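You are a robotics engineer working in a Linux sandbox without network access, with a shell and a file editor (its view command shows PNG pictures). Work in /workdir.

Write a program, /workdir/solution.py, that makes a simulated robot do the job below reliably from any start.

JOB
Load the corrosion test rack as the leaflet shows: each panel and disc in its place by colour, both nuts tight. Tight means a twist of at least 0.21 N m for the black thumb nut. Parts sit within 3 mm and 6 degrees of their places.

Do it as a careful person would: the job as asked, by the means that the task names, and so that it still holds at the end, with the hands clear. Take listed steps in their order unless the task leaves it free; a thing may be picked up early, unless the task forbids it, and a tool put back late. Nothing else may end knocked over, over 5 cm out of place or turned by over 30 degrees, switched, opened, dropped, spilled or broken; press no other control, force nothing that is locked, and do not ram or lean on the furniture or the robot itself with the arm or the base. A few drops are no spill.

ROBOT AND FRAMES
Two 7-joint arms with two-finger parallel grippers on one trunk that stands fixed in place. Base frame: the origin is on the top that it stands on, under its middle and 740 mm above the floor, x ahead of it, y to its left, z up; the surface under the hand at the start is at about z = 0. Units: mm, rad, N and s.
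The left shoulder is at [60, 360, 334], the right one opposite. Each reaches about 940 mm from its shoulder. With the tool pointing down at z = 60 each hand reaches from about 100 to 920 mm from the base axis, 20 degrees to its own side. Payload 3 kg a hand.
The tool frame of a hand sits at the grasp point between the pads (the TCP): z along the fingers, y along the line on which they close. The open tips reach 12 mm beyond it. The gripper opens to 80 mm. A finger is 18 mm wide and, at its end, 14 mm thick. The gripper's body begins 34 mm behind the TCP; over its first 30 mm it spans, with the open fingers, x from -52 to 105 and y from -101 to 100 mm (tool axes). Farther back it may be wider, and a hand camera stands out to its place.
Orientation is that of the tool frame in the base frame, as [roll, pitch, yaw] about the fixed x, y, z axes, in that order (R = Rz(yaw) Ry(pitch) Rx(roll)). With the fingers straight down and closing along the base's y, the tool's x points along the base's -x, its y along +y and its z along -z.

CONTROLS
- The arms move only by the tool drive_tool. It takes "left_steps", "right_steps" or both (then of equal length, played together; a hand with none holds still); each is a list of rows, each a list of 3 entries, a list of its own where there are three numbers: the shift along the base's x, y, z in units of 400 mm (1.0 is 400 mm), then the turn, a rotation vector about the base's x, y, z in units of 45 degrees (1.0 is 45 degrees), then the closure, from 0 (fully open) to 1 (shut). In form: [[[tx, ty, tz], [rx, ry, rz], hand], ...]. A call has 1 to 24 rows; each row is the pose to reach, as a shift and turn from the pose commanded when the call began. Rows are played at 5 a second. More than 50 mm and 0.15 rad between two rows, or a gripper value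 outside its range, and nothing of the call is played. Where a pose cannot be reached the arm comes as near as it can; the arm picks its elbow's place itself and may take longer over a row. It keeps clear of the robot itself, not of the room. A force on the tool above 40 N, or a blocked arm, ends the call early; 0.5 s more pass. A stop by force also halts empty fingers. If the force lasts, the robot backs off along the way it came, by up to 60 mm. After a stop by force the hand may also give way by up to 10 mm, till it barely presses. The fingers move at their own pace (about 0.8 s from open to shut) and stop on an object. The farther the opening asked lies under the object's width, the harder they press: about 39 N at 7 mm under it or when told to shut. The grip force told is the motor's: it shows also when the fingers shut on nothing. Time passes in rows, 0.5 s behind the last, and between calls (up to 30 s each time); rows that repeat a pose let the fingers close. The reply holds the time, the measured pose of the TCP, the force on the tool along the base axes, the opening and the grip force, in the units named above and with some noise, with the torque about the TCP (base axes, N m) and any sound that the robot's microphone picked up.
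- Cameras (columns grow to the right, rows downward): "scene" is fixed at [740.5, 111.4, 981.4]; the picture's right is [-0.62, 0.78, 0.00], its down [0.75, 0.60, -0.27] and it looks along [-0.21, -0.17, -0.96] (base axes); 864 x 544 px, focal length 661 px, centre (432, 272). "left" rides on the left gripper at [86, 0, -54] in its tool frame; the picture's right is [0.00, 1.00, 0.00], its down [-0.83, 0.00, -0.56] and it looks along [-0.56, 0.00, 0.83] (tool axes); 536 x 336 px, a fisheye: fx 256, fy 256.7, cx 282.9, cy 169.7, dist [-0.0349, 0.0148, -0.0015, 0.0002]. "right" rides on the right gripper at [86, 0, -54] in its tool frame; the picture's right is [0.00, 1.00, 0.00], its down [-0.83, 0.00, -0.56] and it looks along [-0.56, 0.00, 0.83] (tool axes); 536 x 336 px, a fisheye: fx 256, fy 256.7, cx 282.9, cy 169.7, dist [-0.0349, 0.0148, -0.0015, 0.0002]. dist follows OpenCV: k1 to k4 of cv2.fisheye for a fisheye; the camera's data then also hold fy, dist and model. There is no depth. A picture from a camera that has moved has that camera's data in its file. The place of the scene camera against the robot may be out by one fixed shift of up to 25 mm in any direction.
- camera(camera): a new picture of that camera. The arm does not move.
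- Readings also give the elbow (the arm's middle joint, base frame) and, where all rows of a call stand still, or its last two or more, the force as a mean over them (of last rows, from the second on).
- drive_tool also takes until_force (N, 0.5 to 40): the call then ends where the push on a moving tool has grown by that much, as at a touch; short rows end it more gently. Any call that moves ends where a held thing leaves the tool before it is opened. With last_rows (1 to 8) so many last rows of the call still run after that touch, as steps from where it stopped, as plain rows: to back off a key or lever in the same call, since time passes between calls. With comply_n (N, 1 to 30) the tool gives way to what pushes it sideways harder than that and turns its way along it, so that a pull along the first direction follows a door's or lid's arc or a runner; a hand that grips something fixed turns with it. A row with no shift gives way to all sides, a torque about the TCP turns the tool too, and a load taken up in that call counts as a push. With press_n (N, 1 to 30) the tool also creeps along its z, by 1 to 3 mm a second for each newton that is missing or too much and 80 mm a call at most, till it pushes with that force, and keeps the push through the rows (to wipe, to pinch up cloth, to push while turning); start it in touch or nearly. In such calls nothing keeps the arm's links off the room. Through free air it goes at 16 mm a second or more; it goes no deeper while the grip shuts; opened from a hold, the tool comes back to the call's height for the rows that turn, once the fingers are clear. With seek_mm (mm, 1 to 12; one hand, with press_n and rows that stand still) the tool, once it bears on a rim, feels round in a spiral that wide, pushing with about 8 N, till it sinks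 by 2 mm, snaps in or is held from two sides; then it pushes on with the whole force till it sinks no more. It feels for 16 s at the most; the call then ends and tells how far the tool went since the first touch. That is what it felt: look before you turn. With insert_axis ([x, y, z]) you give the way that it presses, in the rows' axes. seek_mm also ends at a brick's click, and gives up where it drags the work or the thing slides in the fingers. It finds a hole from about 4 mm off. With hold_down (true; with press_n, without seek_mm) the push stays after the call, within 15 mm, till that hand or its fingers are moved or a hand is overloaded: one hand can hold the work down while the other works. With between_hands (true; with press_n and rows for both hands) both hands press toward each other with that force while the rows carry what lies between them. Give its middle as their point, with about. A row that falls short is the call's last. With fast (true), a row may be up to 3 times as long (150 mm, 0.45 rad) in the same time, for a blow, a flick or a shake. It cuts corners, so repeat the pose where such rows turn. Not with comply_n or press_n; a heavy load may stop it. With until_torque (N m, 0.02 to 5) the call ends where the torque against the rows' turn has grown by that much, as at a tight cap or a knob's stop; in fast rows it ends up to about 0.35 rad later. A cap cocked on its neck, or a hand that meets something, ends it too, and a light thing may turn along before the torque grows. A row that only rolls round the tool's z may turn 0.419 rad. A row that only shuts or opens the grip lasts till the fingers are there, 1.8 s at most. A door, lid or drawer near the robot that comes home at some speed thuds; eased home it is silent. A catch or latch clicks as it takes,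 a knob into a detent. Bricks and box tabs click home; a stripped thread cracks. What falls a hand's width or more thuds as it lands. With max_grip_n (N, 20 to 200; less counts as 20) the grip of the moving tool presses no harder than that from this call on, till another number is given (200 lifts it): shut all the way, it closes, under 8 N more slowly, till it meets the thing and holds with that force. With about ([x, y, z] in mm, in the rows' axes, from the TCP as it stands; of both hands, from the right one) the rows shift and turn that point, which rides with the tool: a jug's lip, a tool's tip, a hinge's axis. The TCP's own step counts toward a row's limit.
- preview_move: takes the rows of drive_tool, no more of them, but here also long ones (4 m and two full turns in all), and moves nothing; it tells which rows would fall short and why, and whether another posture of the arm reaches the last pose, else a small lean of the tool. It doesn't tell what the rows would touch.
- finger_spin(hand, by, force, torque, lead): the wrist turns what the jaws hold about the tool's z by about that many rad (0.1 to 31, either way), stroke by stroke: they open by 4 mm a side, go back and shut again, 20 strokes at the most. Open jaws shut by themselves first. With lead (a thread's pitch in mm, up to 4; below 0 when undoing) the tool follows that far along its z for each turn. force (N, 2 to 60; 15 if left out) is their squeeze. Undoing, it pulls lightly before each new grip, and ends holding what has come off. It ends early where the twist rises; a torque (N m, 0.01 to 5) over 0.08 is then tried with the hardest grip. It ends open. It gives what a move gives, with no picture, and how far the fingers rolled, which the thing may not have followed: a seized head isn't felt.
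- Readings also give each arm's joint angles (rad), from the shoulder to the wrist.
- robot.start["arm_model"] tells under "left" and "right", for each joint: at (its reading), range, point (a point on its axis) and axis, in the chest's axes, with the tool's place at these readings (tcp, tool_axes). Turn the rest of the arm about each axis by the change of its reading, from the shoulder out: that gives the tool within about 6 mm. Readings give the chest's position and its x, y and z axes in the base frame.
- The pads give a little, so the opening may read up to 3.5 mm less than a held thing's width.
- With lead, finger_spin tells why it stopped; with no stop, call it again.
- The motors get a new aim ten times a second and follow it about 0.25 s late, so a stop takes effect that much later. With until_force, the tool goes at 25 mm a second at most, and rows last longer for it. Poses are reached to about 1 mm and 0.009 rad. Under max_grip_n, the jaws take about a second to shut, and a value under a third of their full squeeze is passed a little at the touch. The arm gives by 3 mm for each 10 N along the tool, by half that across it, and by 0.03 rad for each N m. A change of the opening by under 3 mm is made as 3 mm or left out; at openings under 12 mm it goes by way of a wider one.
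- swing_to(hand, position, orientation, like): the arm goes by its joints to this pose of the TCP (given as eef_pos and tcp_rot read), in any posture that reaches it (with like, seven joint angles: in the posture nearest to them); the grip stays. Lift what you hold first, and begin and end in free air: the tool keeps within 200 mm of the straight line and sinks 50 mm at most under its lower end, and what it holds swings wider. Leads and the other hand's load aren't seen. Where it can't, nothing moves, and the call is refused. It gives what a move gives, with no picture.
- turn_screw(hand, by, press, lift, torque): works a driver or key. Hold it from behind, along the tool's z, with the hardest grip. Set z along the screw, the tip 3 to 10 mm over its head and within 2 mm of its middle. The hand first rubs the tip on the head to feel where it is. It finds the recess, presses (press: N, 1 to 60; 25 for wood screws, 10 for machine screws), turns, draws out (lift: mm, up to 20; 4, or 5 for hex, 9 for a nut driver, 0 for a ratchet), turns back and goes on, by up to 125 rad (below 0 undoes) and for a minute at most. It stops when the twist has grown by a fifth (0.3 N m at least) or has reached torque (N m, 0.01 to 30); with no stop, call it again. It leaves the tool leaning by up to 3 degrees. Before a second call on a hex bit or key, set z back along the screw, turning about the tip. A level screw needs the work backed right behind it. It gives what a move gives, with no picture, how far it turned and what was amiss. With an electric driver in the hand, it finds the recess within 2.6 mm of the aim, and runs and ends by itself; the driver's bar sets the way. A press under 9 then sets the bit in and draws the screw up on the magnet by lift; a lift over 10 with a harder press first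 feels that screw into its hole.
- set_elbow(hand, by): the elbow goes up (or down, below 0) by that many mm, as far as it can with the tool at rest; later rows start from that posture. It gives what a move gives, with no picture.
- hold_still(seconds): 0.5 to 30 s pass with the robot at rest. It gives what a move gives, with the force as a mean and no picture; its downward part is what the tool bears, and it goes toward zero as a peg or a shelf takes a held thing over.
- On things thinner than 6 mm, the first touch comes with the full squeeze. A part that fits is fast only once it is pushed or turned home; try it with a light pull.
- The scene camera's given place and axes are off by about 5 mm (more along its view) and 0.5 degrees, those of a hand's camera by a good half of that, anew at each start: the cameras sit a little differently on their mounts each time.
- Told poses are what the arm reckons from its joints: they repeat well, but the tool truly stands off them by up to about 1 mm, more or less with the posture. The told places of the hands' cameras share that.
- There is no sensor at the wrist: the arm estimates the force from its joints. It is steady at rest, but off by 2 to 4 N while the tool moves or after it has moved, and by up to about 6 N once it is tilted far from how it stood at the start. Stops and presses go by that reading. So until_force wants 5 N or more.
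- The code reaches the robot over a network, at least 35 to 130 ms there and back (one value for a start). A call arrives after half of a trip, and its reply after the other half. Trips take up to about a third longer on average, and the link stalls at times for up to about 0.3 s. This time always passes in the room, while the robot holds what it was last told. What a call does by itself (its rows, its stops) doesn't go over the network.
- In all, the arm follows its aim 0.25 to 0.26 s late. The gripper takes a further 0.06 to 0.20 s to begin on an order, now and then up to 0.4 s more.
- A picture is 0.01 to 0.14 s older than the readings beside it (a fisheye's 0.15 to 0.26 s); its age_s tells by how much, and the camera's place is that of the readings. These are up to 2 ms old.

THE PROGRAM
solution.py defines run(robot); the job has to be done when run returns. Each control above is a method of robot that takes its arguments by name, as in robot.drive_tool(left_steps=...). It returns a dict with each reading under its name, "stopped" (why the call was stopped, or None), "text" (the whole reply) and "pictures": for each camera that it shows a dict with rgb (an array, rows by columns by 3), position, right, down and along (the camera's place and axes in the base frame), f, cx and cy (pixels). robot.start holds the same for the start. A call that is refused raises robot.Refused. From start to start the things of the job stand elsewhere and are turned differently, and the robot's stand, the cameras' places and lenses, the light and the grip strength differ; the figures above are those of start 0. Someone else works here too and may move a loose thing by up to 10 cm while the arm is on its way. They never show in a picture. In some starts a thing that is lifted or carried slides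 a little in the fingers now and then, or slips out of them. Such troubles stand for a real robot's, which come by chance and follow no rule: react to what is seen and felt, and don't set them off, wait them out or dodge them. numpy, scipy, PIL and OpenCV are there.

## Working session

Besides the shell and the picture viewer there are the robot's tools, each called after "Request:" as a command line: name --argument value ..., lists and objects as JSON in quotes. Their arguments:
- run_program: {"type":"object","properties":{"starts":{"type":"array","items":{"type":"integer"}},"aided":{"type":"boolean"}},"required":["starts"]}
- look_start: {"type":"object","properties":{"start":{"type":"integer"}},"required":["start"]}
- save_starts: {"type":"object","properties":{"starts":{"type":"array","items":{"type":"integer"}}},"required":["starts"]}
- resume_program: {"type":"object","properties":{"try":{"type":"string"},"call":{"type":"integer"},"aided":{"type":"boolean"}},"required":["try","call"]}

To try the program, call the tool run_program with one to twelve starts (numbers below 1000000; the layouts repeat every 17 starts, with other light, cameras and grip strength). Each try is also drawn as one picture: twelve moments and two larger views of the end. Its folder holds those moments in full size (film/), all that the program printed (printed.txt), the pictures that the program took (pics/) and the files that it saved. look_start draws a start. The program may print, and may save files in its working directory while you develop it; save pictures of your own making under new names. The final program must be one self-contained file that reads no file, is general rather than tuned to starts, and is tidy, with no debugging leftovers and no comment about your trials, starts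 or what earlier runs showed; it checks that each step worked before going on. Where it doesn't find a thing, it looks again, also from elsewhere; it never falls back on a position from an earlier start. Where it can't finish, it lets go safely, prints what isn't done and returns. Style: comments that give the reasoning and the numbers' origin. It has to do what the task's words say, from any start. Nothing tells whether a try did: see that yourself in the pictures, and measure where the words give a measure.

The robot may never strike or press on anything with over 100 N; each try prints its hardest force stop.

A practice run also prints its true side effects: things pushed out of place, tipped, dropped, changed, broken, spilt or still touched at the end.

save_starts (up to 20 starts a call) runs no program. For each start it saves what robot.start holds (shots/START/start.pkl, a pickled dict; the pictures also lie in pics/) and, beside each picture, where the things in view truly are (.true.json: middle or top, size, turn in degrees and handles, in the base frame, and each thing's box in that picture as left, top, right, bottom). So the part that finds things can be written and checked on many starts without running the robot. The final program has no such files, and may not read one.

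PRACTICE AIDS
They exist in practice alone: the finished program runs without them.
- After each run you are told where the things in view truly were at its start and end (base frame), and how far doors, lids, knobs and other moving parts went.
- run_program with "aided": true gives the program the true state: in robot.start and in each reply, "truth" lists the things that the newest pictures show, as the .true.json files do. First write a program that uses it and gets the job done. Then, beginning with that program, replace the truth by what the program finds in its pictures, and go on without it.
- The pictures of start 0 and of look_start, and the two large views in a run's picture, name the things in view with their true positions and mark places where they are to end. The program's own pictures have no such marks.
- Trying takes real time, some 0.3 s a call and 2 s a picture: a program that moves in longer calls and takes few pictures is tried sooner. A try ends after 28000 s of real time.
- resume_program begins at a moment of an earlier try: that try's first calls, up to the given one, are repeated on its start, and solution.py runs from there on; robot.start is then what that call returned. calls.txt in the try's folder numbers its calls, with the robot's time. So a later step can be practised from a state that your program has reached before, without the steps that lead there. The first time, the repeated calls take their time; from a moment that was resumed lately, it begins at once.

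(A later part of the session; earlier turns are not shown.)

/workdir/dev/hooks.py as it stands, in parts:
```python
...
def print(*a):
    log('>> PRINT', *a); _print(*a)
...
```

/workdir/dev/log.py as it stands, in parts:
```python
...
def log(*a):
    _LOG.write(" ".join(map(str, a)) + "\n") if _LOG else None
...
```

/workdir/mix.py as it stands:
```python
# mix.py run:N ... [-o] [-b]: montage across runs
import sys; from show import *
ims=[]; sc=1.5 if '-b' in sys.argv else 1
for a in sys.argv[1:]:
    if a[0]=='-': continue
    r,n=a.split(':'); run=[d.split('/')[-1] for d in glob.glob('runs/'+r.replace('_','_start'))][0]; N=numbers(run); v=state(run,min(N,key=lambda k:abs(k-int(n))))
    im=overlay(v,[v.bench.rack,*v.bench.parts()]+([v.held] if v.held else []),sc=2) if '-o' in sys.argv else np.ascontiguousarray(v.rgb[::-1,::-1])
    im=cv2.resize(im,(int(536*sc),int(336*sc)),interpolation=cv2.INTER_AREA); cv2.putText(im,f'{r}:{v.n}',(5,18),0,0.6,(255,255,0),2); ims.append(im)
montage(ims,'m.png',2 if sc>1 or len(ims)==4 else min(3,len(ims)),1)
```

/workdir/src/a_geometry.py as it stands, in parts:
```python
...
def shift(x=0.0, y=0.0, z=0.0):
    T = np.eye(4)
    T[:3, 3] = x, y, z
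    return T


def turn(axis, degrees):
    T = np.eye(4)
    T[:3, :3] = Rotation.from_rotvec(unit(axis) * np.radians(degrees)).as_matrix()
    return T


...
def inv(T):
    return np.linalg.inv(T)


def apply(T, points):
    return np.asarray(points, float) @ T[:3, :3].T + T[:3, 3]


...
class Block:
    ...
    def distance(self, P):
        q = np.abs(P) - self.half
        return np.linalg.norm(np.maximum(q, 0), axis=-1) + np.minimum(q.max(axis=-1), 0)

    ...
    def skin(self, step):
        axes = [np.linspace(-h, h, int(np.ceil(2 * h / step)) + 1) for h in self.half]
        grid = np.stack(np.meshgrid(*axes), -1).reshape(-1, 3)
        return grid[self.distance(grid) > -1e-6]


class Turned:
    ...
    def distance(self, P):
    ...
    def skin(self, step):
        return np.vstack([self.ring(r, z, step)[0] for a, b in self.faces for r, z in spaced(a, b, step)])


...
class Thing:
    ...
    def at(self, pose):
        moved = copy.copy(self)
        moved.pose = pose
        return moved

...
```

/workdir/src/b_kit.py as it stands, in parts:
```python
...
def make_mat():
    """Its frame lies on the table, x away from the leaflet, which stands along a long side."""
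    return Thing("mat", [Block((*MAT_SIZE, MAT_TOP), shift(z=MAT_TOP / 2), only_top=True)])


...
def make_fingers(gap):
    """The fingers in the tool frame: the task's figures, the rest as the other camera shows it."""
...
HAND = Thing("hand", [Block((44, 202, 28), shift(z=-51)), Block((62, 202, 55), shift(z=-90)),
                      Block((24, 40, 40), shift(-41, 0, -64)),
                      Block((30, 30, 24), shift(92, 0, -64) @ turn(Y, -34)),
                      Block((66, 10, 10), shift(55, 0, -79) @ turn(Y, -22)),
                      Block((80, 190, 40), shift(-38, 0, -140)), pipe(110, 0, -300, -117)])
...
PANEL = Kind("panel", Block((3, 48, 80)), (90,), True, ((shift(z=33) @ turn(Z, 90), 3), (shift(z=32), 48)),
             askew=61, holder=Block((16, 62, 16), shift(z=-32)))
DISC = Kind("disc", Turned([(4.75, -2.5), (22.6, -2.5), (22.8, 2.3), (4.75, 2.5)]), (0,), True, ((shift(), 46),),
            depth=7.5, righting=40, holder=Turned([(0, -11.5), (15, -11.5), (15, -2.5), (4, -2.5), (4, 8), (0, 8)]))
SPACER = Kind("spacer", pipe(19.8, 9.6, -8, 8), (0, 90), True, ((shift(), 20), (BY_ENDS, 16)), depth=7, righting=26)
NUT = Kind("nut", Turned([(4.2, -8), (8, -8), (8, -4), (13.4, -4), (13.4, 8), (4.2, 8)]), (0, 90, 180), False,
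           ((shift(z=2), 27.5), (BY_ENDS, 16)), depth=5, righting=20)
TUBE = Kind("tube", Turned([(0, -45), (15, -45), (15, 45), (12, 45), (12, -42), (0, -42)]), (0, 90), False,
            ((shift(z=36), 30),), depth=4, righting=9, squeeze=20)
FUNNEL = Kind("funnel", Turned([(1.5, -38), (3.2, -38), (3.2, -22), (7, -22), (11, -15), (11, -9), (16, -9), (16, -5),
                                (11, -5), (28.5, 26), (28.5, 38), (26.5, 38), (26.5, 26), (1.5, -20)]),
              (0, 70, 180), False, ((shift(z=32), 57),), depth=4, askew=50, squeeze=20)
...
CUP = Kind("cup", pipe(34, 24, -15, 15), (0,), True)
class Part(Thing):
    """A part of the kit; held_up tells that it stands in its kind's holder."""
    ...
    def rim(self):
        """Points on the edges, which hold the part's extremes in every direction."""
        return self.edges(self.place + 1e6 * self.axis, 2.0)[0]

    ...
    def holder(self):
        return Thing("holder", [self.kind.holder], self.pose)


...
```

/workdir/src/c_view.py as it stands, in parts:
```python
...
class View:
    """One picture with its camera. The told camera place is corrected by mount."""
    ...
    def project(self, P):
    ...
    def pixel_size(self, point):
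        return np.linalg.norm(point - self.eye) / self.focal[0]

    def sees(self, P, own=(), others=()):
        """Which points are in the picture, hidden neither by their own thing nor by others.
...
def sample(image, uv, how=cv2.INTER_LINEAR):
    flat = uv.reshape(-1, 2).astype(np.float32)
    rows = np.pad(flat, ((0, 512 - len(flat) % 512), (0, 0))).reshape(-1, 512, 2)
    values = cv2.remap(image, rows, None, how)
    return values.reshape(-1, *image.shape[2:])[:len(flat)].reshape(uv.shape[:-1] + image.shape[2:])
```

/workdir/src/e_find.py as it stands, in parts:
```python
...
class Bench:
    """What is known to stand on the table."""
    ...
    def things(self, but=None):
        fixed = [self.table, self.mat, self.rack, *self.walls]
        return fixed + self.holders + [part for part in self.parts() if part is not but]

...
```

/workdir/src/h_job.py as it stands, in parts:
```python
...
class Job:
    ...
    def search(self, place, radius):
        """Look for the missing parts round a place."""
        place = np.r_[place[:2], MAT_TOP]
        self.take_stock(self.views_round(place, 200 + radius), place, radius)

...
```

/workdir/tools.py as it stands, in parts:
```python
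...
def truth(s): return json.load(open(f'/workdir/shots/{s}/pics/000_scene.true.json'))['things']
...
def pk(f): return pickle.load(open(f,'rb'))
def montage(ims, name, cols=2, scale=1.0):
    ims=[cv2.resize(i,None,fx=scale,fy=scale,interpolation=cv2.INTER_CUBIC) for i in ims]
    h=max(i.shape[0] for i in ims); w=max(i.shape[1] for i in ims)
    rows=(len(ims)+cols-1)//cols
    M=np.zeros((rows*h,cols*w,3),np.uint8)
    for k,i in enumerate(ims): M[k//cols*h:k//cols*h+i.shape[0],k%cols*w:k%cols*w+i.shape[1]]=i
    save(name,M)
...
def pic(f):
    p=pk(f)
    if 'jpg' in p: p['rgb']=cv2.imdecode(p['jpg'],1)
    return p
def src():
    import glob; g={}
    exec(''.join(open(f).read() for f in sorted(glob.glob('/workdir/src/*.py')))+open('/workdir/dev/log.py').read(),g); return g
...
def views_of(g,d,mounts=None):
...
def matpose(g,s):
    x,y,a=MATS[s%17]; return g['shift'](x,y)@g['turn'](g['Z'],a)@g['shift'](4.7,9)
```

```bash
cd /workdir
cat t5.py; ls runs; ls runs/009_start35 | head -30; for s in 0 52 64 65 66 67; do ls runs/015_start$s/p*.pkl | wc -l; done; du -sh runs; df -h /workdir | tail -1
```

```text
from tools import *
import sys,time
g=src(); globals().update(g)
mo=pk('mounts9.pkl')
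STOCK=[(FUNNEL,'orange',1),(DISC,'copper',2),(DISC,'brass',2),(DISC,'steel',2),(PANEL,'red',1),(PANEL,'blue',1),(PANEL,'green',1),(PANEL,'white',1),(TUBE,'collector',1),(CUP,'collector',1),(NUT,'black',2),(SPACER,'white',6)]
EX=int(sys.argv.pop(1))
for s in map(int,sys.argv[1:]):
    vs=views_of(g,f'009_start{s}'); x,y,a=MATS[s%17]; M=shift(x,y)@turn(Z,a)
    for v in vs: v.pose=v.told@mo[s][v.side]
    b=Bench(make_mat().at(M),[np.array((60,360,0)),np.array((60,-360,0))])
    for v in vs: v.blockers+=b.walls
    b.rack=b.rack.at(M@shift(-35,10)); tr=truth(s%17); out=[]
    m0=find_mat([View(p) for p in load(s%17)['pictures'].values()])
    m1=m0
    for it in range(1):
        m1=max((slide(m0.at(m0.pose@turn(Z,y)),vs,grid(30,3),slack=3) for y in np.arange(-3,3.1,1)),key=score)[0]
        m1=fit(m1,vs,prior(np.eye(4),(5,5,0.1),(0.01,0.01,2)))
    print('mat',ftw(twist_to(M,m0.pose)),ftw(twist_to(M,m1.pose)))
    for kind,colour,n in STOCK:
        t=time.time(); r=find_parts(kind,colour,n+EX,vs,b); line=''
        for i,(p,l) in enumerate(r):
            c=[np.linalg.norm(np.array(q['centre'])-p.place) for q in tr if q['name'].endswith(kind.name)]
            line+=f' {"|" if i==n else ""}{l:.2f}'+(f'e{min(c):.0f}' if c else str(apply(inv(M),p.place).round().astype(int).tolist()).replace(' ',''))+('H' if p.held_up else '')+(f't{p.tilt:.0f}' if p.tilt>10 else '')
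        for p,l in r[:n]:
            b.loose.append(p)
            if p.held_up: b.holders.append(p.holder())
        out.append(f'{colour[:3]}{kind.name[:3]}({time.time()-t:.0f}s){line}')
    print(s,'; '.join(out),flush=True)
002_start1
003_start0
004_start0
005_start0
006_start18
006_start20
006_start22
006_start27
006_start30
006_start31
007_start0
008_start0
009_start34
009_start35
009_start36
009_start37
009_start38
009_start39
009_start40
009_start41
009_start44
009_start47
009_start48
009_start49
010_start54
010_start61
011_start61
012_start61
013_start61
014_start61
015_start0
015_start52
015_start64
015_start65
015_start66
015_start67
016_start0
017_start0
018_start52
calls.txt
film
film.png
p004.pkl
p007.pkl
p010.pkl
p013.pkl
p016.pkl
p019.pkl
p030.pkl
p036.pkl
p039.pkl
p042.pkl
p045.pkl
p048.pkl
pics
printed.txt
solution.py
114
37
116
45
79
78
752M	runs
/dev/vda        252G  2.2G   79G   3% /
```

```bash
cd /workdir; sed -n '545,590p' runs/015_start0/log.txt | sed "s/{'hardest.*//" | cut -c1-170; grep -h -o "sound[^,]*" runs/*/log.txt | sort | uniq -c; grep -h -o "'[a-z][a-z ,]*':" runs/015*/log.txt | sort | uniq -c | sort -rn | head; grep -c PRINT runs/011_start61/log.txt; grep PRINT runs/01[01]*/log.txt | cut -c1-150
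```

```text
>> sight [0.7 -0.0 7.1] z[0.26 0.00 -0.96] h179.9 agree 0.55 0.55 0.62 rack [465.0 9.7 0.3] z[-0.00 0.00 1.00] h-0.1
#585 t889 drive l n2  p[497.2, -87.3, 140.3] F[0.8, 0.8, 1.3] T0.14 gap26.4/39  
#586 t890 drive l n7 until_force=9 p[497.7, -87.2, 135.8] F[0.3, 1.7, 0.8] T-0.12 gap26.4/39 stopped in row 3: TOUCH 
#587 t904 drive l n3 press_n=8 seek_mm=4 insert_axis=[0.0, -0.0, -1.0] p[495.3, -86.3, 123.9] F[0.5, 0.5, 1.3] T0.08 gap26.7/39 stopped in row 3: it sank and bears again,
#588 t905 drive l n1  p[495.3, -86.2, 123.8] F[0.9, 1.0, 0.9] T0.09 gap34.5/0  
#589 t907 drive l n3  p[495.1, -86.4, 124.0] F[0.4, 1.9, -0.1] T-0.05 gap34.5/0  
#590 t970 finge l n0 by=31 lead=1.5 force=15 torque=0.3 p[496.5, -85.0, 119.3] F[1.1, 1.0, 0.6] T0.22 gap41.8/0  
#591 t1033 finge l n0 by=31 lead=1.5 force=15 torque=0.3 p[496.6, -84.9, 116.2] F[0.6, -0.2, -0.7] T-0.09 gap41.8/0  
#592 t1068 finge l n0 by=31 lead=1.5 force=15 torque=0.3 p[496.6, -85.1, 114.6] F[-0.2, 1.6, 0.2] T0.11 gap41.8/0 the twist at the wrist rose to the torque asked for 
#593 t1070 drive l n1  p[496.6, -85.1, 114.6] F[-1.3, 1.7, 0.3] T0.05 gap26.7/39  
#594 t1072 drive l n6  p[496.6, -85.0, 114.6] F[0.1, 1.2, -0.4] T0.71 gap26.7/39  
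#595 t1073 hold_ r n0 seconds=0.5 p[380.0, -519.7, 329.9] F[0.6, 1.6, -3.4] T-0.11 gap26.1/0  
#596 t1074 drive l n1  p[496.6, -84.9, 114.6] F[-1.0, 2.3, -0.3] T0.18 gap38.6/0  
#597 t1075 hold_ r n0 seconds=0.5 p[380.0, -519.7, 329.9] F[0.6, 1.7, -3.7] T-0.11 gap26.1/0  
#598 t1076 drive l n3  p[497.0, -85.5, 114.6] F[0.0, 1.2, 0.8] T0.21 gap38.6/0  
>> twist 0.2
#599 t1077 drive l n1  p[496.6, -85.5, 114.5] F[-2.1, 2.0, 1.4] T0.02 gap27.0/39  
#600 t1079 drive l n6  p[496.5, -85.6, 114.5] F[0.6, -1.2, 1.4] T0.46 gap26.7/39  
#601 t1080 hold_ r n0 seconds=0.5 p[380.0, -519.7, 329.9] F[0.7, 1.8, -3.4] T-0.1 gap26.1/0  
#602 t1081 drive l n1  p[496.5, -85.5, 114.5] F[-0.8, 0.4, 1.3] T-0.02 gap38.6/0  
#603 t1082 hold_ r n0 seconds=0.5 p[380.0, -519.7, 329.9] F[0.3, 1.9, -3.6] T-0.11 gap26.1/0  
#604 t1083 drive l n3  p[496.9, -85.4, 114.7] F[-0.8, -0.2, -1.2] T-0.05 gap38.6/0  
>> twist 0.13
#605 t1084 drive l n1  p[496.6, -85.3, 114.6] F[-1.3, -1.1, -1.2] T0.11 gap27.0/39  
#606 t1086 drive l n6  p[496.5, -85.3, 114.6] F[-2.0, 0.4, 0.4] T0.35 gap26.7/39  
#607 t1087 hold_ r n0 seconds=0.5 p[380.0, -519.7, 329.9] F[0.5, 1.9, -3.6] T-0.1 gap26.1/0  
#608 t1088 drive l n1  p[496.5, -85.2, 114.5] F[-0.1, -0.9, -0.6] T0.18 gap38.6/0  
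#609 t1089 hold_ r n0 seconds=0.5 p[380.0, -519.7, 329.9] F[0.5, 1.9, -3.6] T-0.12 gap26.1/0  
#610 t1090 drive l n3  p[496.5, -85.3, 114.5] F[-2.2, -0.5, -0.8] T0.02 gap38.6/0  
>> twist 0.19
#611 t1091 drive l n1  p[496.6, -85.2, 114.4] F[-2.5, 0.4, -0.3] T-0.05 gap27.0/39  
#612 t1093 drive l n6  p[496.5, -85.2, 114.4] F[0.2, -1.7, 0.1] T0.5 gap26.7/39  
#613 t1094 hold_ r n0 seconds=0.5 p[380.0, -519.7, 329.9] F[0.6, 1.5, -3.5] T-0.11 gap26.1/0  
#614 t1095 drive l n1  p[496.4, -85.3, 114.4] F[-0.9, -0.5, 0.2] T-0.01 gap38.6/0  
#615 t1096 hold_ r n0 seconds=0.5 p[380.1, -519.7, 329.9] F[0.4, 1.9, -3.2] T-0.11 gap26.1/0  
#616 t1098 drive l n3  p[497.2, -84.7, 114.6] F[-0.2, -2.0, -0.2] T0.08 gap38.6/0  
>> twist 0.08
#617 t1099 drive l n1  p[496.7, -84.7, 114.6] F[-1.9, -2.3, -0.1] T0.14 gap27.0/39  
#618 t1100 drive l n6  p[496.6, -85.1, 114.6] F[-3.5, 0.3, 2.8] T0.46 gap26.7/39  
#619 t1102 hold_ r n0 seconds=0.5 p[380.0, -519.7, 329.9] F[0.6, 2.2, -3.5] T-0.11 gap26.1/0  
#620 t1102 drive l n1  p[496.6, -85.1, 114.6] F[0.5, -0.1, -0.1] T0.02 gap38.6/0  
#621 t1104 hold_ r n0 seconds=0.5 p[380.1, -519.7, 329.9] F[0.6, 1.7, -3.6] T-0.11 gap26.1/0  
#622 t1105 drive l n3  p[497.2, -84.7, 114.7] F[0.7, 0.6, -0.9] T0.02 gap38.6/0  
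>> twist 0.29
#623 t1106 drive l n1  p[496.7, -84.7, 114.6] F[-0.2, -0.2, -1.3] T0.13 gap27.0/39  
#624 t1108 drive l n6  p[496.6, -85.0, 114.5] F[-3.6, 1.0, -0.1] T0.48 gap26.7/39  
    614 'stops so far':
    304 'hardest press of base, trunk or arm so far':
     17 'the right tool went since the first touch':
      8 'strokes':
      8 'fingers rolled':
      6 'the left tool went since the first touch':
      2 'heard':
6
runs/011_start61/log.txt:>> PRINT t: 684.4 None
runs/011_start61/log.txt:>> PRINT t: 748.1 None
runs/011_start61/log.txt:>> PRINT t: 784.7 the twist at the wrist rose to the torque asked for
runs/011_start61/log.txt:>> PRINT t: 872.2 None
runs/011_start61/log.txt:>> PRINT t: 934.5 None
runs/011_start61/log.txt:>> PRINT t: 968.4 the twist at the wrist rose to the torque asked for
```

```bash
cd /workdir; for r in 012 013 014; do echo == $r; cat runs/${r}_start61/printed.txt | cut -c1-200 | head -40; done; cat exp/e8.py | head -50
```

```text
== 012
[0.431, 0.255, 0.094, 2.379, -0.072, 0.499, 0.862]
open + 0.08 -0.15 0.02 0.10 -0.03 0.02 0.12 0.02
open - 0.10 -0.07 0.04 -0.15 -0.12 -0.15 -0.05 -0.02
shut -0.05 -0.02
shut + 0.23 0.30 0.35 0.42 0.52 0.35 0.37 0.49
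shut ++ 0.07 0.14 0.08 0.24 0.41 0.39 0.30 0.11 0.38 0.20 0.14 0.11 0.51 0.33
shut - -0.07 -0.10 -0.18 -0.20 -0.31 -0.35 -0.47 -0.37 -0.43 -0.41 -0.64 -0.36
== 013
after 0.3 -0.22 -0.25 -0.42 -0.31 -0.34 -0.03 -0.24 -0.21 -0.02 0.01 -0.26 -0.17 -0.19 -0.19 -0.17 -0.10 -0.04 -0.09 -0.16 -0.15 -0.19 -0.10
0.3 the twist at the wrist rose to the torque asked for 0.367 2 1013
after 0.3 -0.13 -0.29 0.09 -0.37 -0.08 -0.09 -0.10 -0.13 -0.08 0.02 -0.04 -0.08 -0.04 -0.08 -0.02 -0.16 -0.07 -0.07 -0.08 -0.10 -0.17 -0.07
0.4 the twist at the wrist rose to the torque asked for 0.82 2 1058
['t: 1057.8', 'fingers rolled: 0.82', 'strokes: 2', 'stopped: the twist at the wrist rose to the torque asked for']
after 0.4 -0.12 -0.18 -0.23 -0.31 -0.17 -0.19 -0.07 -0.19 -0.13 -0.02 -0.14 -0.10 -0.13 -0.05 0.01 -0.08 -0.09 -0.14 -0.11 -0.17 -0.13 -0.07
0.45 the twist at the wrist rose to the torque asked for 7.505 5 1133
after 0.45 -0.36 -0.42 -0.27 -0.37 -0.41 -0.13 0.02 -0.21 -0.10 -0.04 -0.03 -0.06 -0.16 -0.23 -0.11 0.01 0.04 -0.04 0.02 0.03 0.04 0.04
== 014
2:0.16(0.06,0.05) 4:0.24(-0.04,-0.14) 4:0.25(-0.08,-0.10) 6:0.16(0.10,-0.02) 6:0.14(-0.17,0.04) 8:0.36(0.00,-0.04) 8:0.32(-0.06,-0.07) 12:0.39(-0.11,-0.03) 12:0.25(-0.07,-0.11)
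-6:-0.18(-0.01,-0.03) -6:-0.11(-0.15,-0.02) -10:-0.20(-0.05,-0.11) -10:-0.06(-0.09,-0.02) -10:-0.23(-0.05,-0.02) -10:-0.07(-0.02,0.04) -10:-0.03(-0.12,-0.02) -10:0.00(-0.07,-0.10)
8:-0.07(-0.02,-0.01) 8:0.04(0.13,0.05) 8:0.06(-0.03,-0.02) 8:0.15(-0.05,-0.05) 8:0.02(-0.12,0.00) 8:0.13(0.06,-0.09) 8:0.18(0.01,0.03) 8:0.29(-0.10,-0.11) 8:0.32(0.08,0.01) 8:0.33(0.05,-0.01)
def run(robot):
    robot=Spy(robot); c=1-40/80
    def step(a,c,n=1):
        r=robot.drive_tool(right_steps=[[[0,0,0],[0,0,-a*k/n/45],c] for k in range(1,n+1)]+[[[0,0,0],[0,0,-a/45],c]]*2)
        return r['right_torque'][2]
    def hold(): return robot.hold_still(seconds=1.0)['right_torque'][2]
    def cycle(a):
        t0=hold(); step(0,1); step(a,1,max(1,int(abs(a)//2))); t1=hold(); step(0,c); t2=hold(); step(-a,c,int(abs(a)//7)+1); robot.camera(camera='right')
        return f'{a}:{t1-t2:.2f}({t0:.2f},{t2:.2f})'
    step(0,c); robot.camera(camera='right')
    print(*[cycle(a) for a in (2,4,4,6,6,8,8,12,12)])
    print(*[cycle(a) for a in (-6,-6,-10,-10,-10,-10,-10,-10)])
    print(*[cycle(a) for a in (8,8,8,8,8,8,8,8,8,8)])
    robot.drive_tool(right_steps=[[[0,0,0.1],[0,0,0],c]])
```

```bash
cd /workdir; grep -h -o "#[0-9]* t[0-9]* [a-z_]*\|'heard':[^}]*" runs/015*/log.txt | grep -B1 heard; python3 - <<'E'
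import re
L=[l for l in open('runs/015_start0/log.txt') if l.startswith('#')]
T=lambda l: float(re.search(r' T(-?[\d.]+)',l).group(1))
out=[]
for i,l in enumerate(L):
    if 'finge' in l[:20]: out.append('\nspin '+re.search(r'p\[[^]]*\]',l).group(0)+' '+str(re.findall(r"'(?:fingers rolled|strokes)': ([\d.]+)",l))+('stop' if 'rose' in l else ''))
    if i+2<len(L) and ' n6 ' in l and 'hold_' in L[i+1]: out.append(f'({T(L[i-1]):.2f},{T(l):.2f},{T(L[i+2]):.2f})')
print(' '.join(out))
E
grep -E '>> (PICKED|sight)|TOUCH|seek' runs/011_start61/log.txt runs/015_start0/log.txt runs/015_start6[47]/log.txt | grep -A3 'PICKED.*panel' | grep -E 'seek|PICKED' | sed 's/.*txt:/ /' | cut -c1-60
```

```text
#284 t484 drive
'heard': 'thud', 'stops so far': 2, 'stopped in row 10 (right hand)': 'the held thing left the tool; the commanded pose is now the measured one'
--
#437 t712 drive
'heard': 'thud', 'stops so far': 2, 'stopped in row 6 (right hand)': 'the held thing left the tool; the commanded pose is now the measured one'

spin p[496.5, -85.0, 119.3] ['17.977', '7'] 
spin p[496.6, -84.9, 116.2] ['15.708', '6'] 
spin p[496.6, -85.1, 114.6] ['4.084', '4']stop (0.05,0.71,0.18) (0.02,0.46,-0.02) (0.11,0.35,0.18) (-0.05,0.50,-0.01) (0.14,0.46,0.02) (0.13,0.48,0.07) (-0.11,0.36,0.02) (-0.27,0.40,0.02) (-0.25,0.19,-0.07) (-0.08,0.34,0.03) 
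spin p[498.2, -2.3, 120.2] ['19.024', '7'] 
spin p[499.2, -1.5, 117.0] ['16.406', '6'] 
spin p[498.2, -2.4, 115.9] ['2.339', '3']stop (0.01,0.37,-0.07) (-0.26,0.41,-0.12) (-0.09,0.50,-0.05) (-0.16,0.26,-0.07) (0.00,0.29,-0.12) (-0.15,0.33,-0.08) (0.08,0.31,-0.06) (-0.08,0.28,-0.11) (-0.04,0.21,-0.04) (-0.02,0.10,-0.05) 
spin p[498.1, -2.9, 117.3] ['6.51', '6']stop (-0.12,0.23,-0.17) (0.00,0.04,-0.15) (-0.19,0.19,-0.05) (0.07,0.39,0.00) (0.07,0.14,-0.08) 
spin p[499.0, -3.0, 117.1] ['0.384', '2']stop (0.12,0.17,-0.03) (-0.18,0.35,0.04) (-0.07,0.27,-0.05) (-0.13,0.22,0.05) (-0.15,0.40,-0.13) (-0.04,0.20,-0.09) (-0.13,0.15,-0.16) (-0.31,0.31,-0.04) (-0.10,0.29,-0.14) (-0.18,0.48,-0.13)
 >> PICKED 1s red panel [382.1 200.4 48.2] z[0.01 -0.00 1.00
 #72 t160 drive l n3 press_n=8 seek_mm=3.5 insert_axis=[0.35
 >> PICKED 1s white panel [459.4 114.8 48.0] z[-0.01 -0.00 1
 #91 t184 drive l n3 press_n=8 seek_mm=3.5 insert_axis=[0.35
 >> PICKED 1s blue panel [383.4 115.0 48.1] z[0.02 -0.00 1.0
 >> PICKED 1s green panel [459.3 200.1 47.9] z[-0.01 0.00 1.
 >> PICKED 1s steel disc [465.4 -412.2 18.9] z[0.00 0.00 1.0
 >> PICKED 0s red panel [382.8 301.1 48.3] z[0.03 -0.01 1.00
 >> PICKED 1s white panel [459.5 215.0 48.1] z[-0.01 -0.00 1
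 >> PICKED 1s blue panel [384.6 215.2 48.1] z[0.01 0.00 1.00
 #112 t227 drive l n3 press_n=8 seek_mm=4 insert_axis=[0.35,
 >> PICKED 0s green panel [456.5 308.3 47.7] z[0.01 -0.01 1.
 >> PICKED 0s steel disc [464.9 -245.0 19.6] z[-0.00 -0.00 1
 >> PICKED 0s red panel [382.9 301.4 47.9] z[0.01 -0.00 1.00
 >> PICKED 0s white panel [458.2 215.9 47.8] z[-0.04 -0.01 1
 >> PICKED 0s blue panel [384.2 215.2 47.8] z[0.01 -0.00 1.0
 >> PICKED 0s green panel [458.7 301.3 48.2] z[0.01 -0.00 1.
 #271 t539 drive l n3 press_n=8 seek_mm=4 insert_axis=[0.34,
 >> PICKED 0s red panel [164.0 94.5 47.9] z[0.01 0.01 1.00] 
 #152 t347 drive r n3 press_n=8 seek_mm=4 insert_axis=[0.24,
```

```bash
cd /workdir; python3 - <<'E'
from tools import *
import glob,collections
c=collections.Counter(); n=collections.Counter()
for f in glob.glob('runs/00[6-9]*/p*.pkl')+glob.glob('runs/01[0-48]*/p*.pkl'):
    p=pk(f); t=p.get('truth') if isinstance(p,dict) else None
    if t is not None:
        n[len(t)]+=1
        for x in t: c[x['name']]+=1
print(c,n)
E
sed -n '660,800p' runs/015_start0/log.txt | grep ' n6 ' | sed "s/{'hardest.*//" | cut -c1-100 | head -30
```

```text
Counter({'nylon spacer': 960, 'steel disc': 320, 'copper disc': 320, 'brass disc': 320, 'red scribed panel': 160, 'white scribed panel': 160, 'green scribed panel': 160, 'blue scribed panel': 127, 'collector tube': 33}) Counter({16: 160})
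#691 t1344 drive r n6  p[498.1, -2.4, 115.7] F[-0.2, 1.6, -1.6] T0.5 gap26.7/39  
#697 t1351 drive r n6  p[497.9, -2.3, 115.9] F[-2.0, 2.6, -2.1] T0.26 gap26.7/39  
#703 t1358 drive r n6  p[497.9, -2.4, 115.7] F[-0.2, 4.4, -2.7] T0.29 gap26.7/39  
#709 t1365 drive r n6  p[498.3, -2.5, 116.1] F[-0.2, 0.1, -0.4] T0.33 gap26.7/39  
#715 t1373 drive r n6  p[498.8, -2.8, 116.3] F[-1.1, 0.1, -1.7] T0.31 gap26.7/39  
#721 t1380 drive r n6  p[498.7, -2.8, 116.1] F[-0.7, 0.6, 0.0] T0.28 gap26.7/39  
#727 t1387 drive r n6  p[498.7, -2.7, 115.9] F[-0.5, 0.0, -3.0] T0.21 gap26.7/39  
#733 t1394 drive r n6  p[498.6, -2.7, 115.8] F[0.8, -0.2, -2.7] T0.1 gap26.7/40  
#740 t1454 drive r n6  p[498.0, -2.8, 117.3] F[0.3, 1.7, -2.7] T0.23 gap27.3/39  
#746 t1461 drive r n6  p[497.9, -2.8, 117.1] F[0.8, -1.0, -4.0] T0.04 gap27.3/39  
#752 t1468 drive r n6  p[498.1, -2.8, 117.1] F[-0.3, 1.5, -3.6] T0.19 gap27.3/40  
#758 t1476 drive r n6  p[498.1, -3.0, 117.1] F[-0.3, 1.4, -2.8] T0.39 gap27.3/39  
#764 t1483 drive r n6  p[498.5, -2.9, 117.1] F[-0.7, 1.4, -2.5] T0.14 gap27.3/39  
#771 t1504 drive r n6  p[498.6, -2.9, 117.0] F[-3.4, -0.7, -0.4] T0.17 gap27.3/39  
#777 t1511 drive r n6  p[498.9, -3.1, 116.8] F[-2.4, -0.3, -2.1] T0.35 gap27.3/39  
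#783 t1518 drive r n6  p[498.8, -3.1, 118.0] F[-1.6, 0.7, 0.4] T0.27 gap27.0/39  
#789 t1526 drive r n6  p[499.0, -3.3, 116.9] F[-1.7, -0.6, -0.9] T0.22 gap27.0/39  
#795 t1533 drive r n6  p[498.6, -3.3, 116.8] F[0.3, 5.2, -2.7] T0.4 gap27.0/39  
#801 t1540 drive r n6  p[499.0, -3.3, 116.5] F[-2.5, 1.0, -0.6] T0.2 gap27.0/39  
#807 t1548 drive r n6  p[498.7, -3.2, 117.4] F[-1.2, -0.2, 0.2] T0.15 gap26.7/40  
```

```bash
cd /workdir
cat > bm.py <<'E'
# benchmark data: survey pictures of earlier runs with calibrated mounts + truth
from tools import *
import glob, os, sys, time
g=src(); globals().update(g)
KINDS={k.name:k for k in (PANEL,DISC,SPACER,NUT,TUBE,FUNNEL,CUP)}
SH=[np.array((60,360,334)),np.array((60,-360,334))]
def survey(run, upto=None):
    s=int(run.split('start')[1])
    if run.startswith('009'):
        vs=views_of(g,run); mo=pk('mounts9.pkl')[s]
        b=Bench(make_mat().at(matpose(g,s)),SH); b.rack=b.rack.at(matpose(g,s)@shift(-39.7,1))
    else:
        N=sorted(int(f.split('/p')[-1][:-4]) for f in glob.glob(f'runs/{run}/p*.pkl')); vs=[]; mo={}
        L=open(f'runs/{run}/log.txt').read().split('\n'); k=next((i for i,l in enumerate(L) if l.startswith('>> find')),len(L))
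        last=max(int(l[1:].split()[0]) for l in L[:k] if l.startswith('#'))
        for n in N:
            if not os.path.exists(f'runs/{run}/s{n:03d}.pkl'): continue
            st=pk(f'runs/{run}/s{n:03d}.pkl'); p=pk(f'runs/{run}/p{n:03d}.pkl'); mo[p['side']]=st['mount']
            if n<=(upto or last):
                p=pic(f'runs/{run}/p{n:03d}.pkl'); v=View(p); v.side=p['side']; v.n=n; v.blockers=[HAND.at(st['tool']),make_fingers(st['gap']).at(st['tool'])]; vs.append(v)
        if os.path.exists(f'runs/{run}/mounts.pkl'): mo=pk(f'runs/{run}/mounts.pkl')
        b=Bench(make_mat().at(matpose(g,s)),SH); b.rack=b.rack.at(matpose(g,s)@shift(-39.7,1))
    for v in vs: v.pose=v.told@mo[v.side]; v.blockers+=b.walls
    return s,vs,b
def true_parts(s):
    out=[]
    for t in truth(s%17):
        n=t['name'].split(); kind=KINDS[n[-1]]; c='white' if kind is SPACER else n[0]; T=shift(*t['centre'])
        if kind is PANEL: T=T@turn(Z,t['yaw']-90)
        if kind is SPACER and t.get('tilt',0)>45: T=T@turn(Z,t['yaw']+90)@turn(Y,90)
        out.append(Part(kind,c,T,kind is not SPACER))
    return out
RUNS=[f'009_start{s}' for s in (35,36,37,38,39,40,41,48,49)]+[f'015_start{s}' for s in (0,52,64,65,66,67)]
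E
python3 - <<'E'
from bm import *
for s in (0,7,14,15,16):
    M=matpose(g,s); print(s,[(apply(inv(M),t['centre']).round().astype(int).tolist(),t['yaw'],t['tilt']) for t in truth(s) if 'spacer' in t['name']])
ims=[]
for run in RUNS[9:]:
    s,vs,b=survey(run); print(run,len(vs),[v.n for v in vs])
    ims+=[vs[k].rgb[::-1,::-1] for k in (0,1,7)]
montage(ims[:9],'m.png',3,1); montage(ims[9:],'m2.png',3,1)
E
```

```text
0 [([-105, -412, 8], -45.0, 0), ([43, -306, 16], -133.0, 0), ([146, -327, 16], -135.0, 0), ([74, -358, 16], -101.0, 0), ([179, -256, 9], -86.0, 90), ([80, -251, 16], 155.0, 0)]
7 [([171, -288, 8], -136.0, 0), ([53, -374, 8], -169.0, 0), ([-99, -373, 8], -21.0, 0), ([152, -246, 16], -24.0, 0), ([79, -236, 16], -81.0, 0), ([173, -191, 9], -35.0, 90)]
14 [([130, -411, 8], -126.0, 0), ([69, -339, 16], 147.0, 0), ([18, -413, 8], -60.0, 0), ([-182, -162, 9], -39.0, 90), ([-25, -440, 8], 95.0, 0), ([36, -186, 16], -27.0, 0)]
15 [([86, -153, 16], -157.0, 0), ([173, -173, 9], 84.0, 90), ([107, -396, 8], -48.0, 0), ([-135, -446, 8], 69.0, 0), ([-59, -454, 8], 131.0, 0), ([174, -322, 8], -13.0, 0)]
16 [([53, -226, 16], -14.0, 0), ([-184, -121, 9], -51.0, 90), ([139, -195, 16], 123.0, 0), ([91, -272, 16], 137.0, 0), ([109, -129, 16], 22.0, 0), ([26, -441, 8], -92.0, 0)]
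015_start0 12 [4, 7, 10, 13, 16, 19, 25, 28, 31, 35, 38, 41]
015_start52 11 [4, 7, 10, 13, 16, 19, 25, 28, 31, 34, 37]
015_start64 12 [4, 7, 10, 13, 16, 19, 25, 28, 31, 35, 38, 41]
015_start65 12 [4, 7, 10, 13, 16, 19, 25, 28, 31, 34, 37, 40]
015_start66 12 [4, 7, 10, 13, 16, 19, 25, 28, 31, 35, 38, 41]
015_start67 12 [4, 7, 10, 13, 16, 19, 24, 27, 30, 33, 36, 39]
```

View /workdir/v/m2.png

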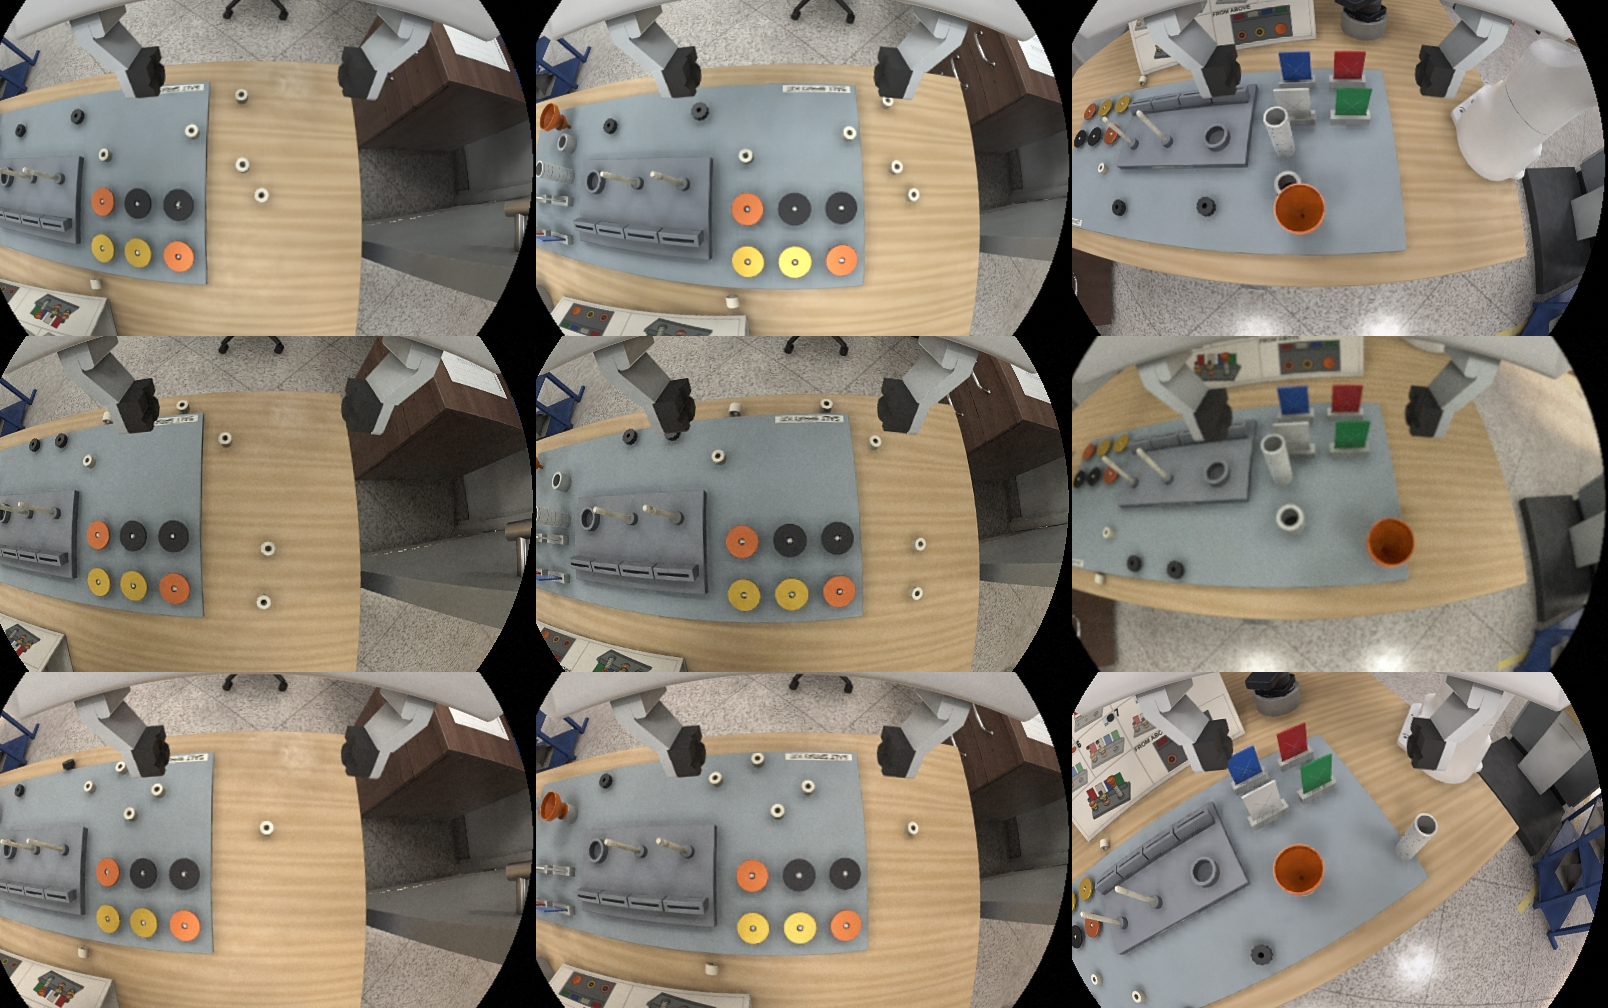

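```bash
cd /workdir; cat > c1.py <<'E'
from bm import *
import collections
rows=collections.defaultdict(list)
def feat(rgb):
    r,g_,b=np.moveaxis(np.log(rgb+8),-1,0); return np.stack([r-g_,g_-b,g_],-1)
for run in RUNS:
    s,vs,b=survey(run); parts=true_parts(s); b.loose=parts; b.holders=[p.holder() for p in parts if p.held_up]
    matP=apply(b.mat.pose,list(itertools.product(range(-150,151,12),range(-345,346,12),[8.5]))); matP=matP[distance([b.rack,*parts,*b.holders],matP,30)>20]
    woodP=apply(b.mat.pose,list(itertools.product(range(-190,190,12),[*range(-580,-375,12),*range(375,500,12)],[0.5])))
    line=[]
    for v in vs:
        ok=v.sees(matP,[],[b.rack]); 
        if ok.sum()<50: continue
        m=np.median(feat(sample(v.smooth,v.project(matP[ok]))),0); line.append(m)
        ok=v.sees(woodP)
        if ok.sum()>30: rows['wood'].append(np.median(feat(sample(v.smooth,v.project(woodP[ok]))),0)-m)
        for p in parts:
            if v.pixel_size(p.place)>1.9: continue
            P=p.skin(2.0); d=np.array([p.distance(P+0.5*e) for e in (Z,)])[0]; inner=np.min(np.linalg.norm(P[:,None]-p.rim()[None,::1],axis=2),1)>2.0
            for face,sel in (('top',d>0.4),('side',abs(d)<0.2)):
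                Q=P[sel&inner]; Q=Q[::1+len(Q)//150]
                if len(Q)<5: continue
                ok=v.sees(Q,[p],b.things(p))
                if ok.sum()>0.3*len(Q): rows[p.name+' '+face].append(np.median(feat(sample(v.smooth,v.project(Q[ok]))),0)-m)
    line=np.array(line); h=len(line)//2
    print(run,'mat R',line[:h].mean(0).round(2),line[:h].std(0).round(2),'L',line[h:].mean(0).round(2),line[h:].std(0).round(2),flush=True)
for k in sorted(rows):
    a=np.array(rows[k]); print(f'{k:22s}{len(a):4d}',' | '.join(' '.join(f'{x:5.2f}' for x in np.percentile(a[:,i],(2,15,50,85,98))) for i in range(3)))
E
time python3 c1.py
```

```text
009_start35 mat R [-0.08 -0.03  5.04] [0.   0.   0.05] L [-0.07 -0.03  5.1 ] [0.   0.   0.06]
009_start36 mat R [-0.05 -0.01  5.13] [0.   0.   0.04] L [-0.11 -0.06  5.04] [0.   0.   0.06]
009_start37 mat R [-0.06 -0.06  5.19] [0.   0.   0.06] L [-0.05 -0.03  5.22] [0.   0.   0.06]
009_start38 mat R [-0.01 -0.    5.03] [0.   0.   0.05] L [-0.04 -0.04  5.14] [0.   0.   0.05]
009_start39 mat R [-0.03 -0.02  5.19] [0.   0.   0.01] L [-0.03 -0.03  5.2 ] [0.   0.   0.06]
009_start40 mat R [-0.07 -0.03  5.2 ] [0.   0.   0.05] L [-0.03 -0.03  5.16] [0.   0.   0.07]
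009_start41 mat R [-0.13 -0.03  5.09] [0.   0.   0.02] L [-0.11 -0.04  5.16] [0.   0.   0.03]
009_start48 mat R [-0.06 -0.03  5.11] [0.   0.   0.05] L [-0.04 -0.    5.07] [0.   0.   0.08]
009_start49 mat R [-0.08 -0.03  5.12] [0.   0.   0.09] L [-0.1  -0.03  5.17] [0.   0.   0.07]
015_start0 mat R [-0.06 -0.07  5.12] [0.   0.   0.03] L [-0.06 -0.02  5.34] [0.   0.   0.04]
015_start52 mat R [-0.03 -0.01  4.94] [0.   0.   0.03] L [-0.09 -0.04  4.9 ] [0.03 0.01 0.07]
015_start64 mat R [-0.01 -0.01  5.16] [0.   0.   0.08] L [-0.04 -0.04  5.17] [0.   0.   0.03]
015_start65 mat R [-0.07 -0.02  5.08] [0.   0.   0.03] L [-0.06 -0.03  5.04] [0.   0.   0.05]
015_start66 mat R [-0.05  0.01  5.02] [0.   0.   0.02] L [-0.06  0.02  5.06] [0.   0.   0.04]
015_start67 mat R [-0.03  0.01  5.11] [0.   0.   0.05] L [-0.04 -0.02  5.04] [0.   0.   0.03]
blue panel side        108 -0.42 -0.36 -0.08  0.04  0.10 | -0.53 -0.50 -0.26  0.02  0.10 | -1.21 -0.83 -0.44 -0.22 -0.11
brass disc top         247  0.07  0.20  0.24  0.25  0.26 |  0.05  0.67  0.81  0.83  0.85 | -0.33 -0.16  0.00  0.16  0.37
copper disc top        206  0.32  0.57  0.61  0.63  0.64 |  0.25  0.45  0.49  0.51  0.52 | -0.65 -0.53 -0.35 -0.20 -0.01
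green panel side        79 -0.78 -0.65 -0.14 -0.02  0.03 |  0.13  0.17  0.26  0.43  0.47 | -0.46 -0.34 -0.13 -0.07  0.00
red panel side          74  0.04  0.05  0.45  0.85  1.08 |  0.00  0.02  0.03  0.19  0.26 | -1.28 -1.04 -0.55 -0.19  0.19
steel disc top         197  0.06  0.06  0.07  0.08  0.10 | -0.00  0.00  0.02  0.04  0.08 | -1.25 -1.16 -1.06 -0.93 -0.78
white panel side       131  0.04  0.05  0.05  0.06  0.07 |  0.02  0.04  0.05  0.05  0.06 | -0.15 -0.08  0.04  0.12  0.22
white spacer side      377  0.05  0.06  0.08  0.13  0.16 |  0.04  0.09  0.11  0.18  0.21 | -1.00 -0.33 -0.17 -0.04  0.15
white spacer top       386  0.03  0.06  0.08  0.09  0.11 |  0.04  0.07  0.10  0.12  0.14 | -1.07  0.16  0.28  0.36  0.43
wood                   171  0.07  0.16  0.20  0.20  0.21 |  0.06  0.21  0.25  0.26  0.27 | -0.14 -0.03  0.06  0.13  0.20
real	1m5.702s
user	1m3.954s
sys	0m1.637s
```

```bash
cd /workdir; cat > c2.py <<'E'
from bm import *
def feat(rgb):
    r,g_,b=np.moveaxis(np.log(rgb+8),-1,0); return np.stack([r-g_,g_-b,g_],-1)
ims=[]
for run,k in (('015_start65',1),('015_start66',7),('015_start64',1),('015_start52',7),('015_start64',7),('009_start41',1)):
    s,vs,b=survey(run); v=vs[k]
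    matP=apply(b.mat.pose,list(itertools.product(range(-150,151,12),range(-345,346,12),[8.5]))); matP=matP[v.sees(matP,[],[b.rack])]
    m=np.median(feat(sample(v.smooth,v.project(matP))),0); f=feat(v.smooth)-m
    w=(f[...,0]+f[...,1])/2; d=(f[...,0]-f[...,1])
    im=cv2.applyColorMap(np.clip((w+0.05)/0.35*255,0,255).astype(np.uint8),cv2.COLORMAP_TURBO)[...,::-1]
    ims+=[v.rgb[::-1,::-1],im[::-1,::-1]]
montage([ims[i] for i in (0,2,4,1,3,5,6,8,10,7,9,11)],'m.png',3,0.95)
E
python3 c2.py
```

```text
(no output)
```

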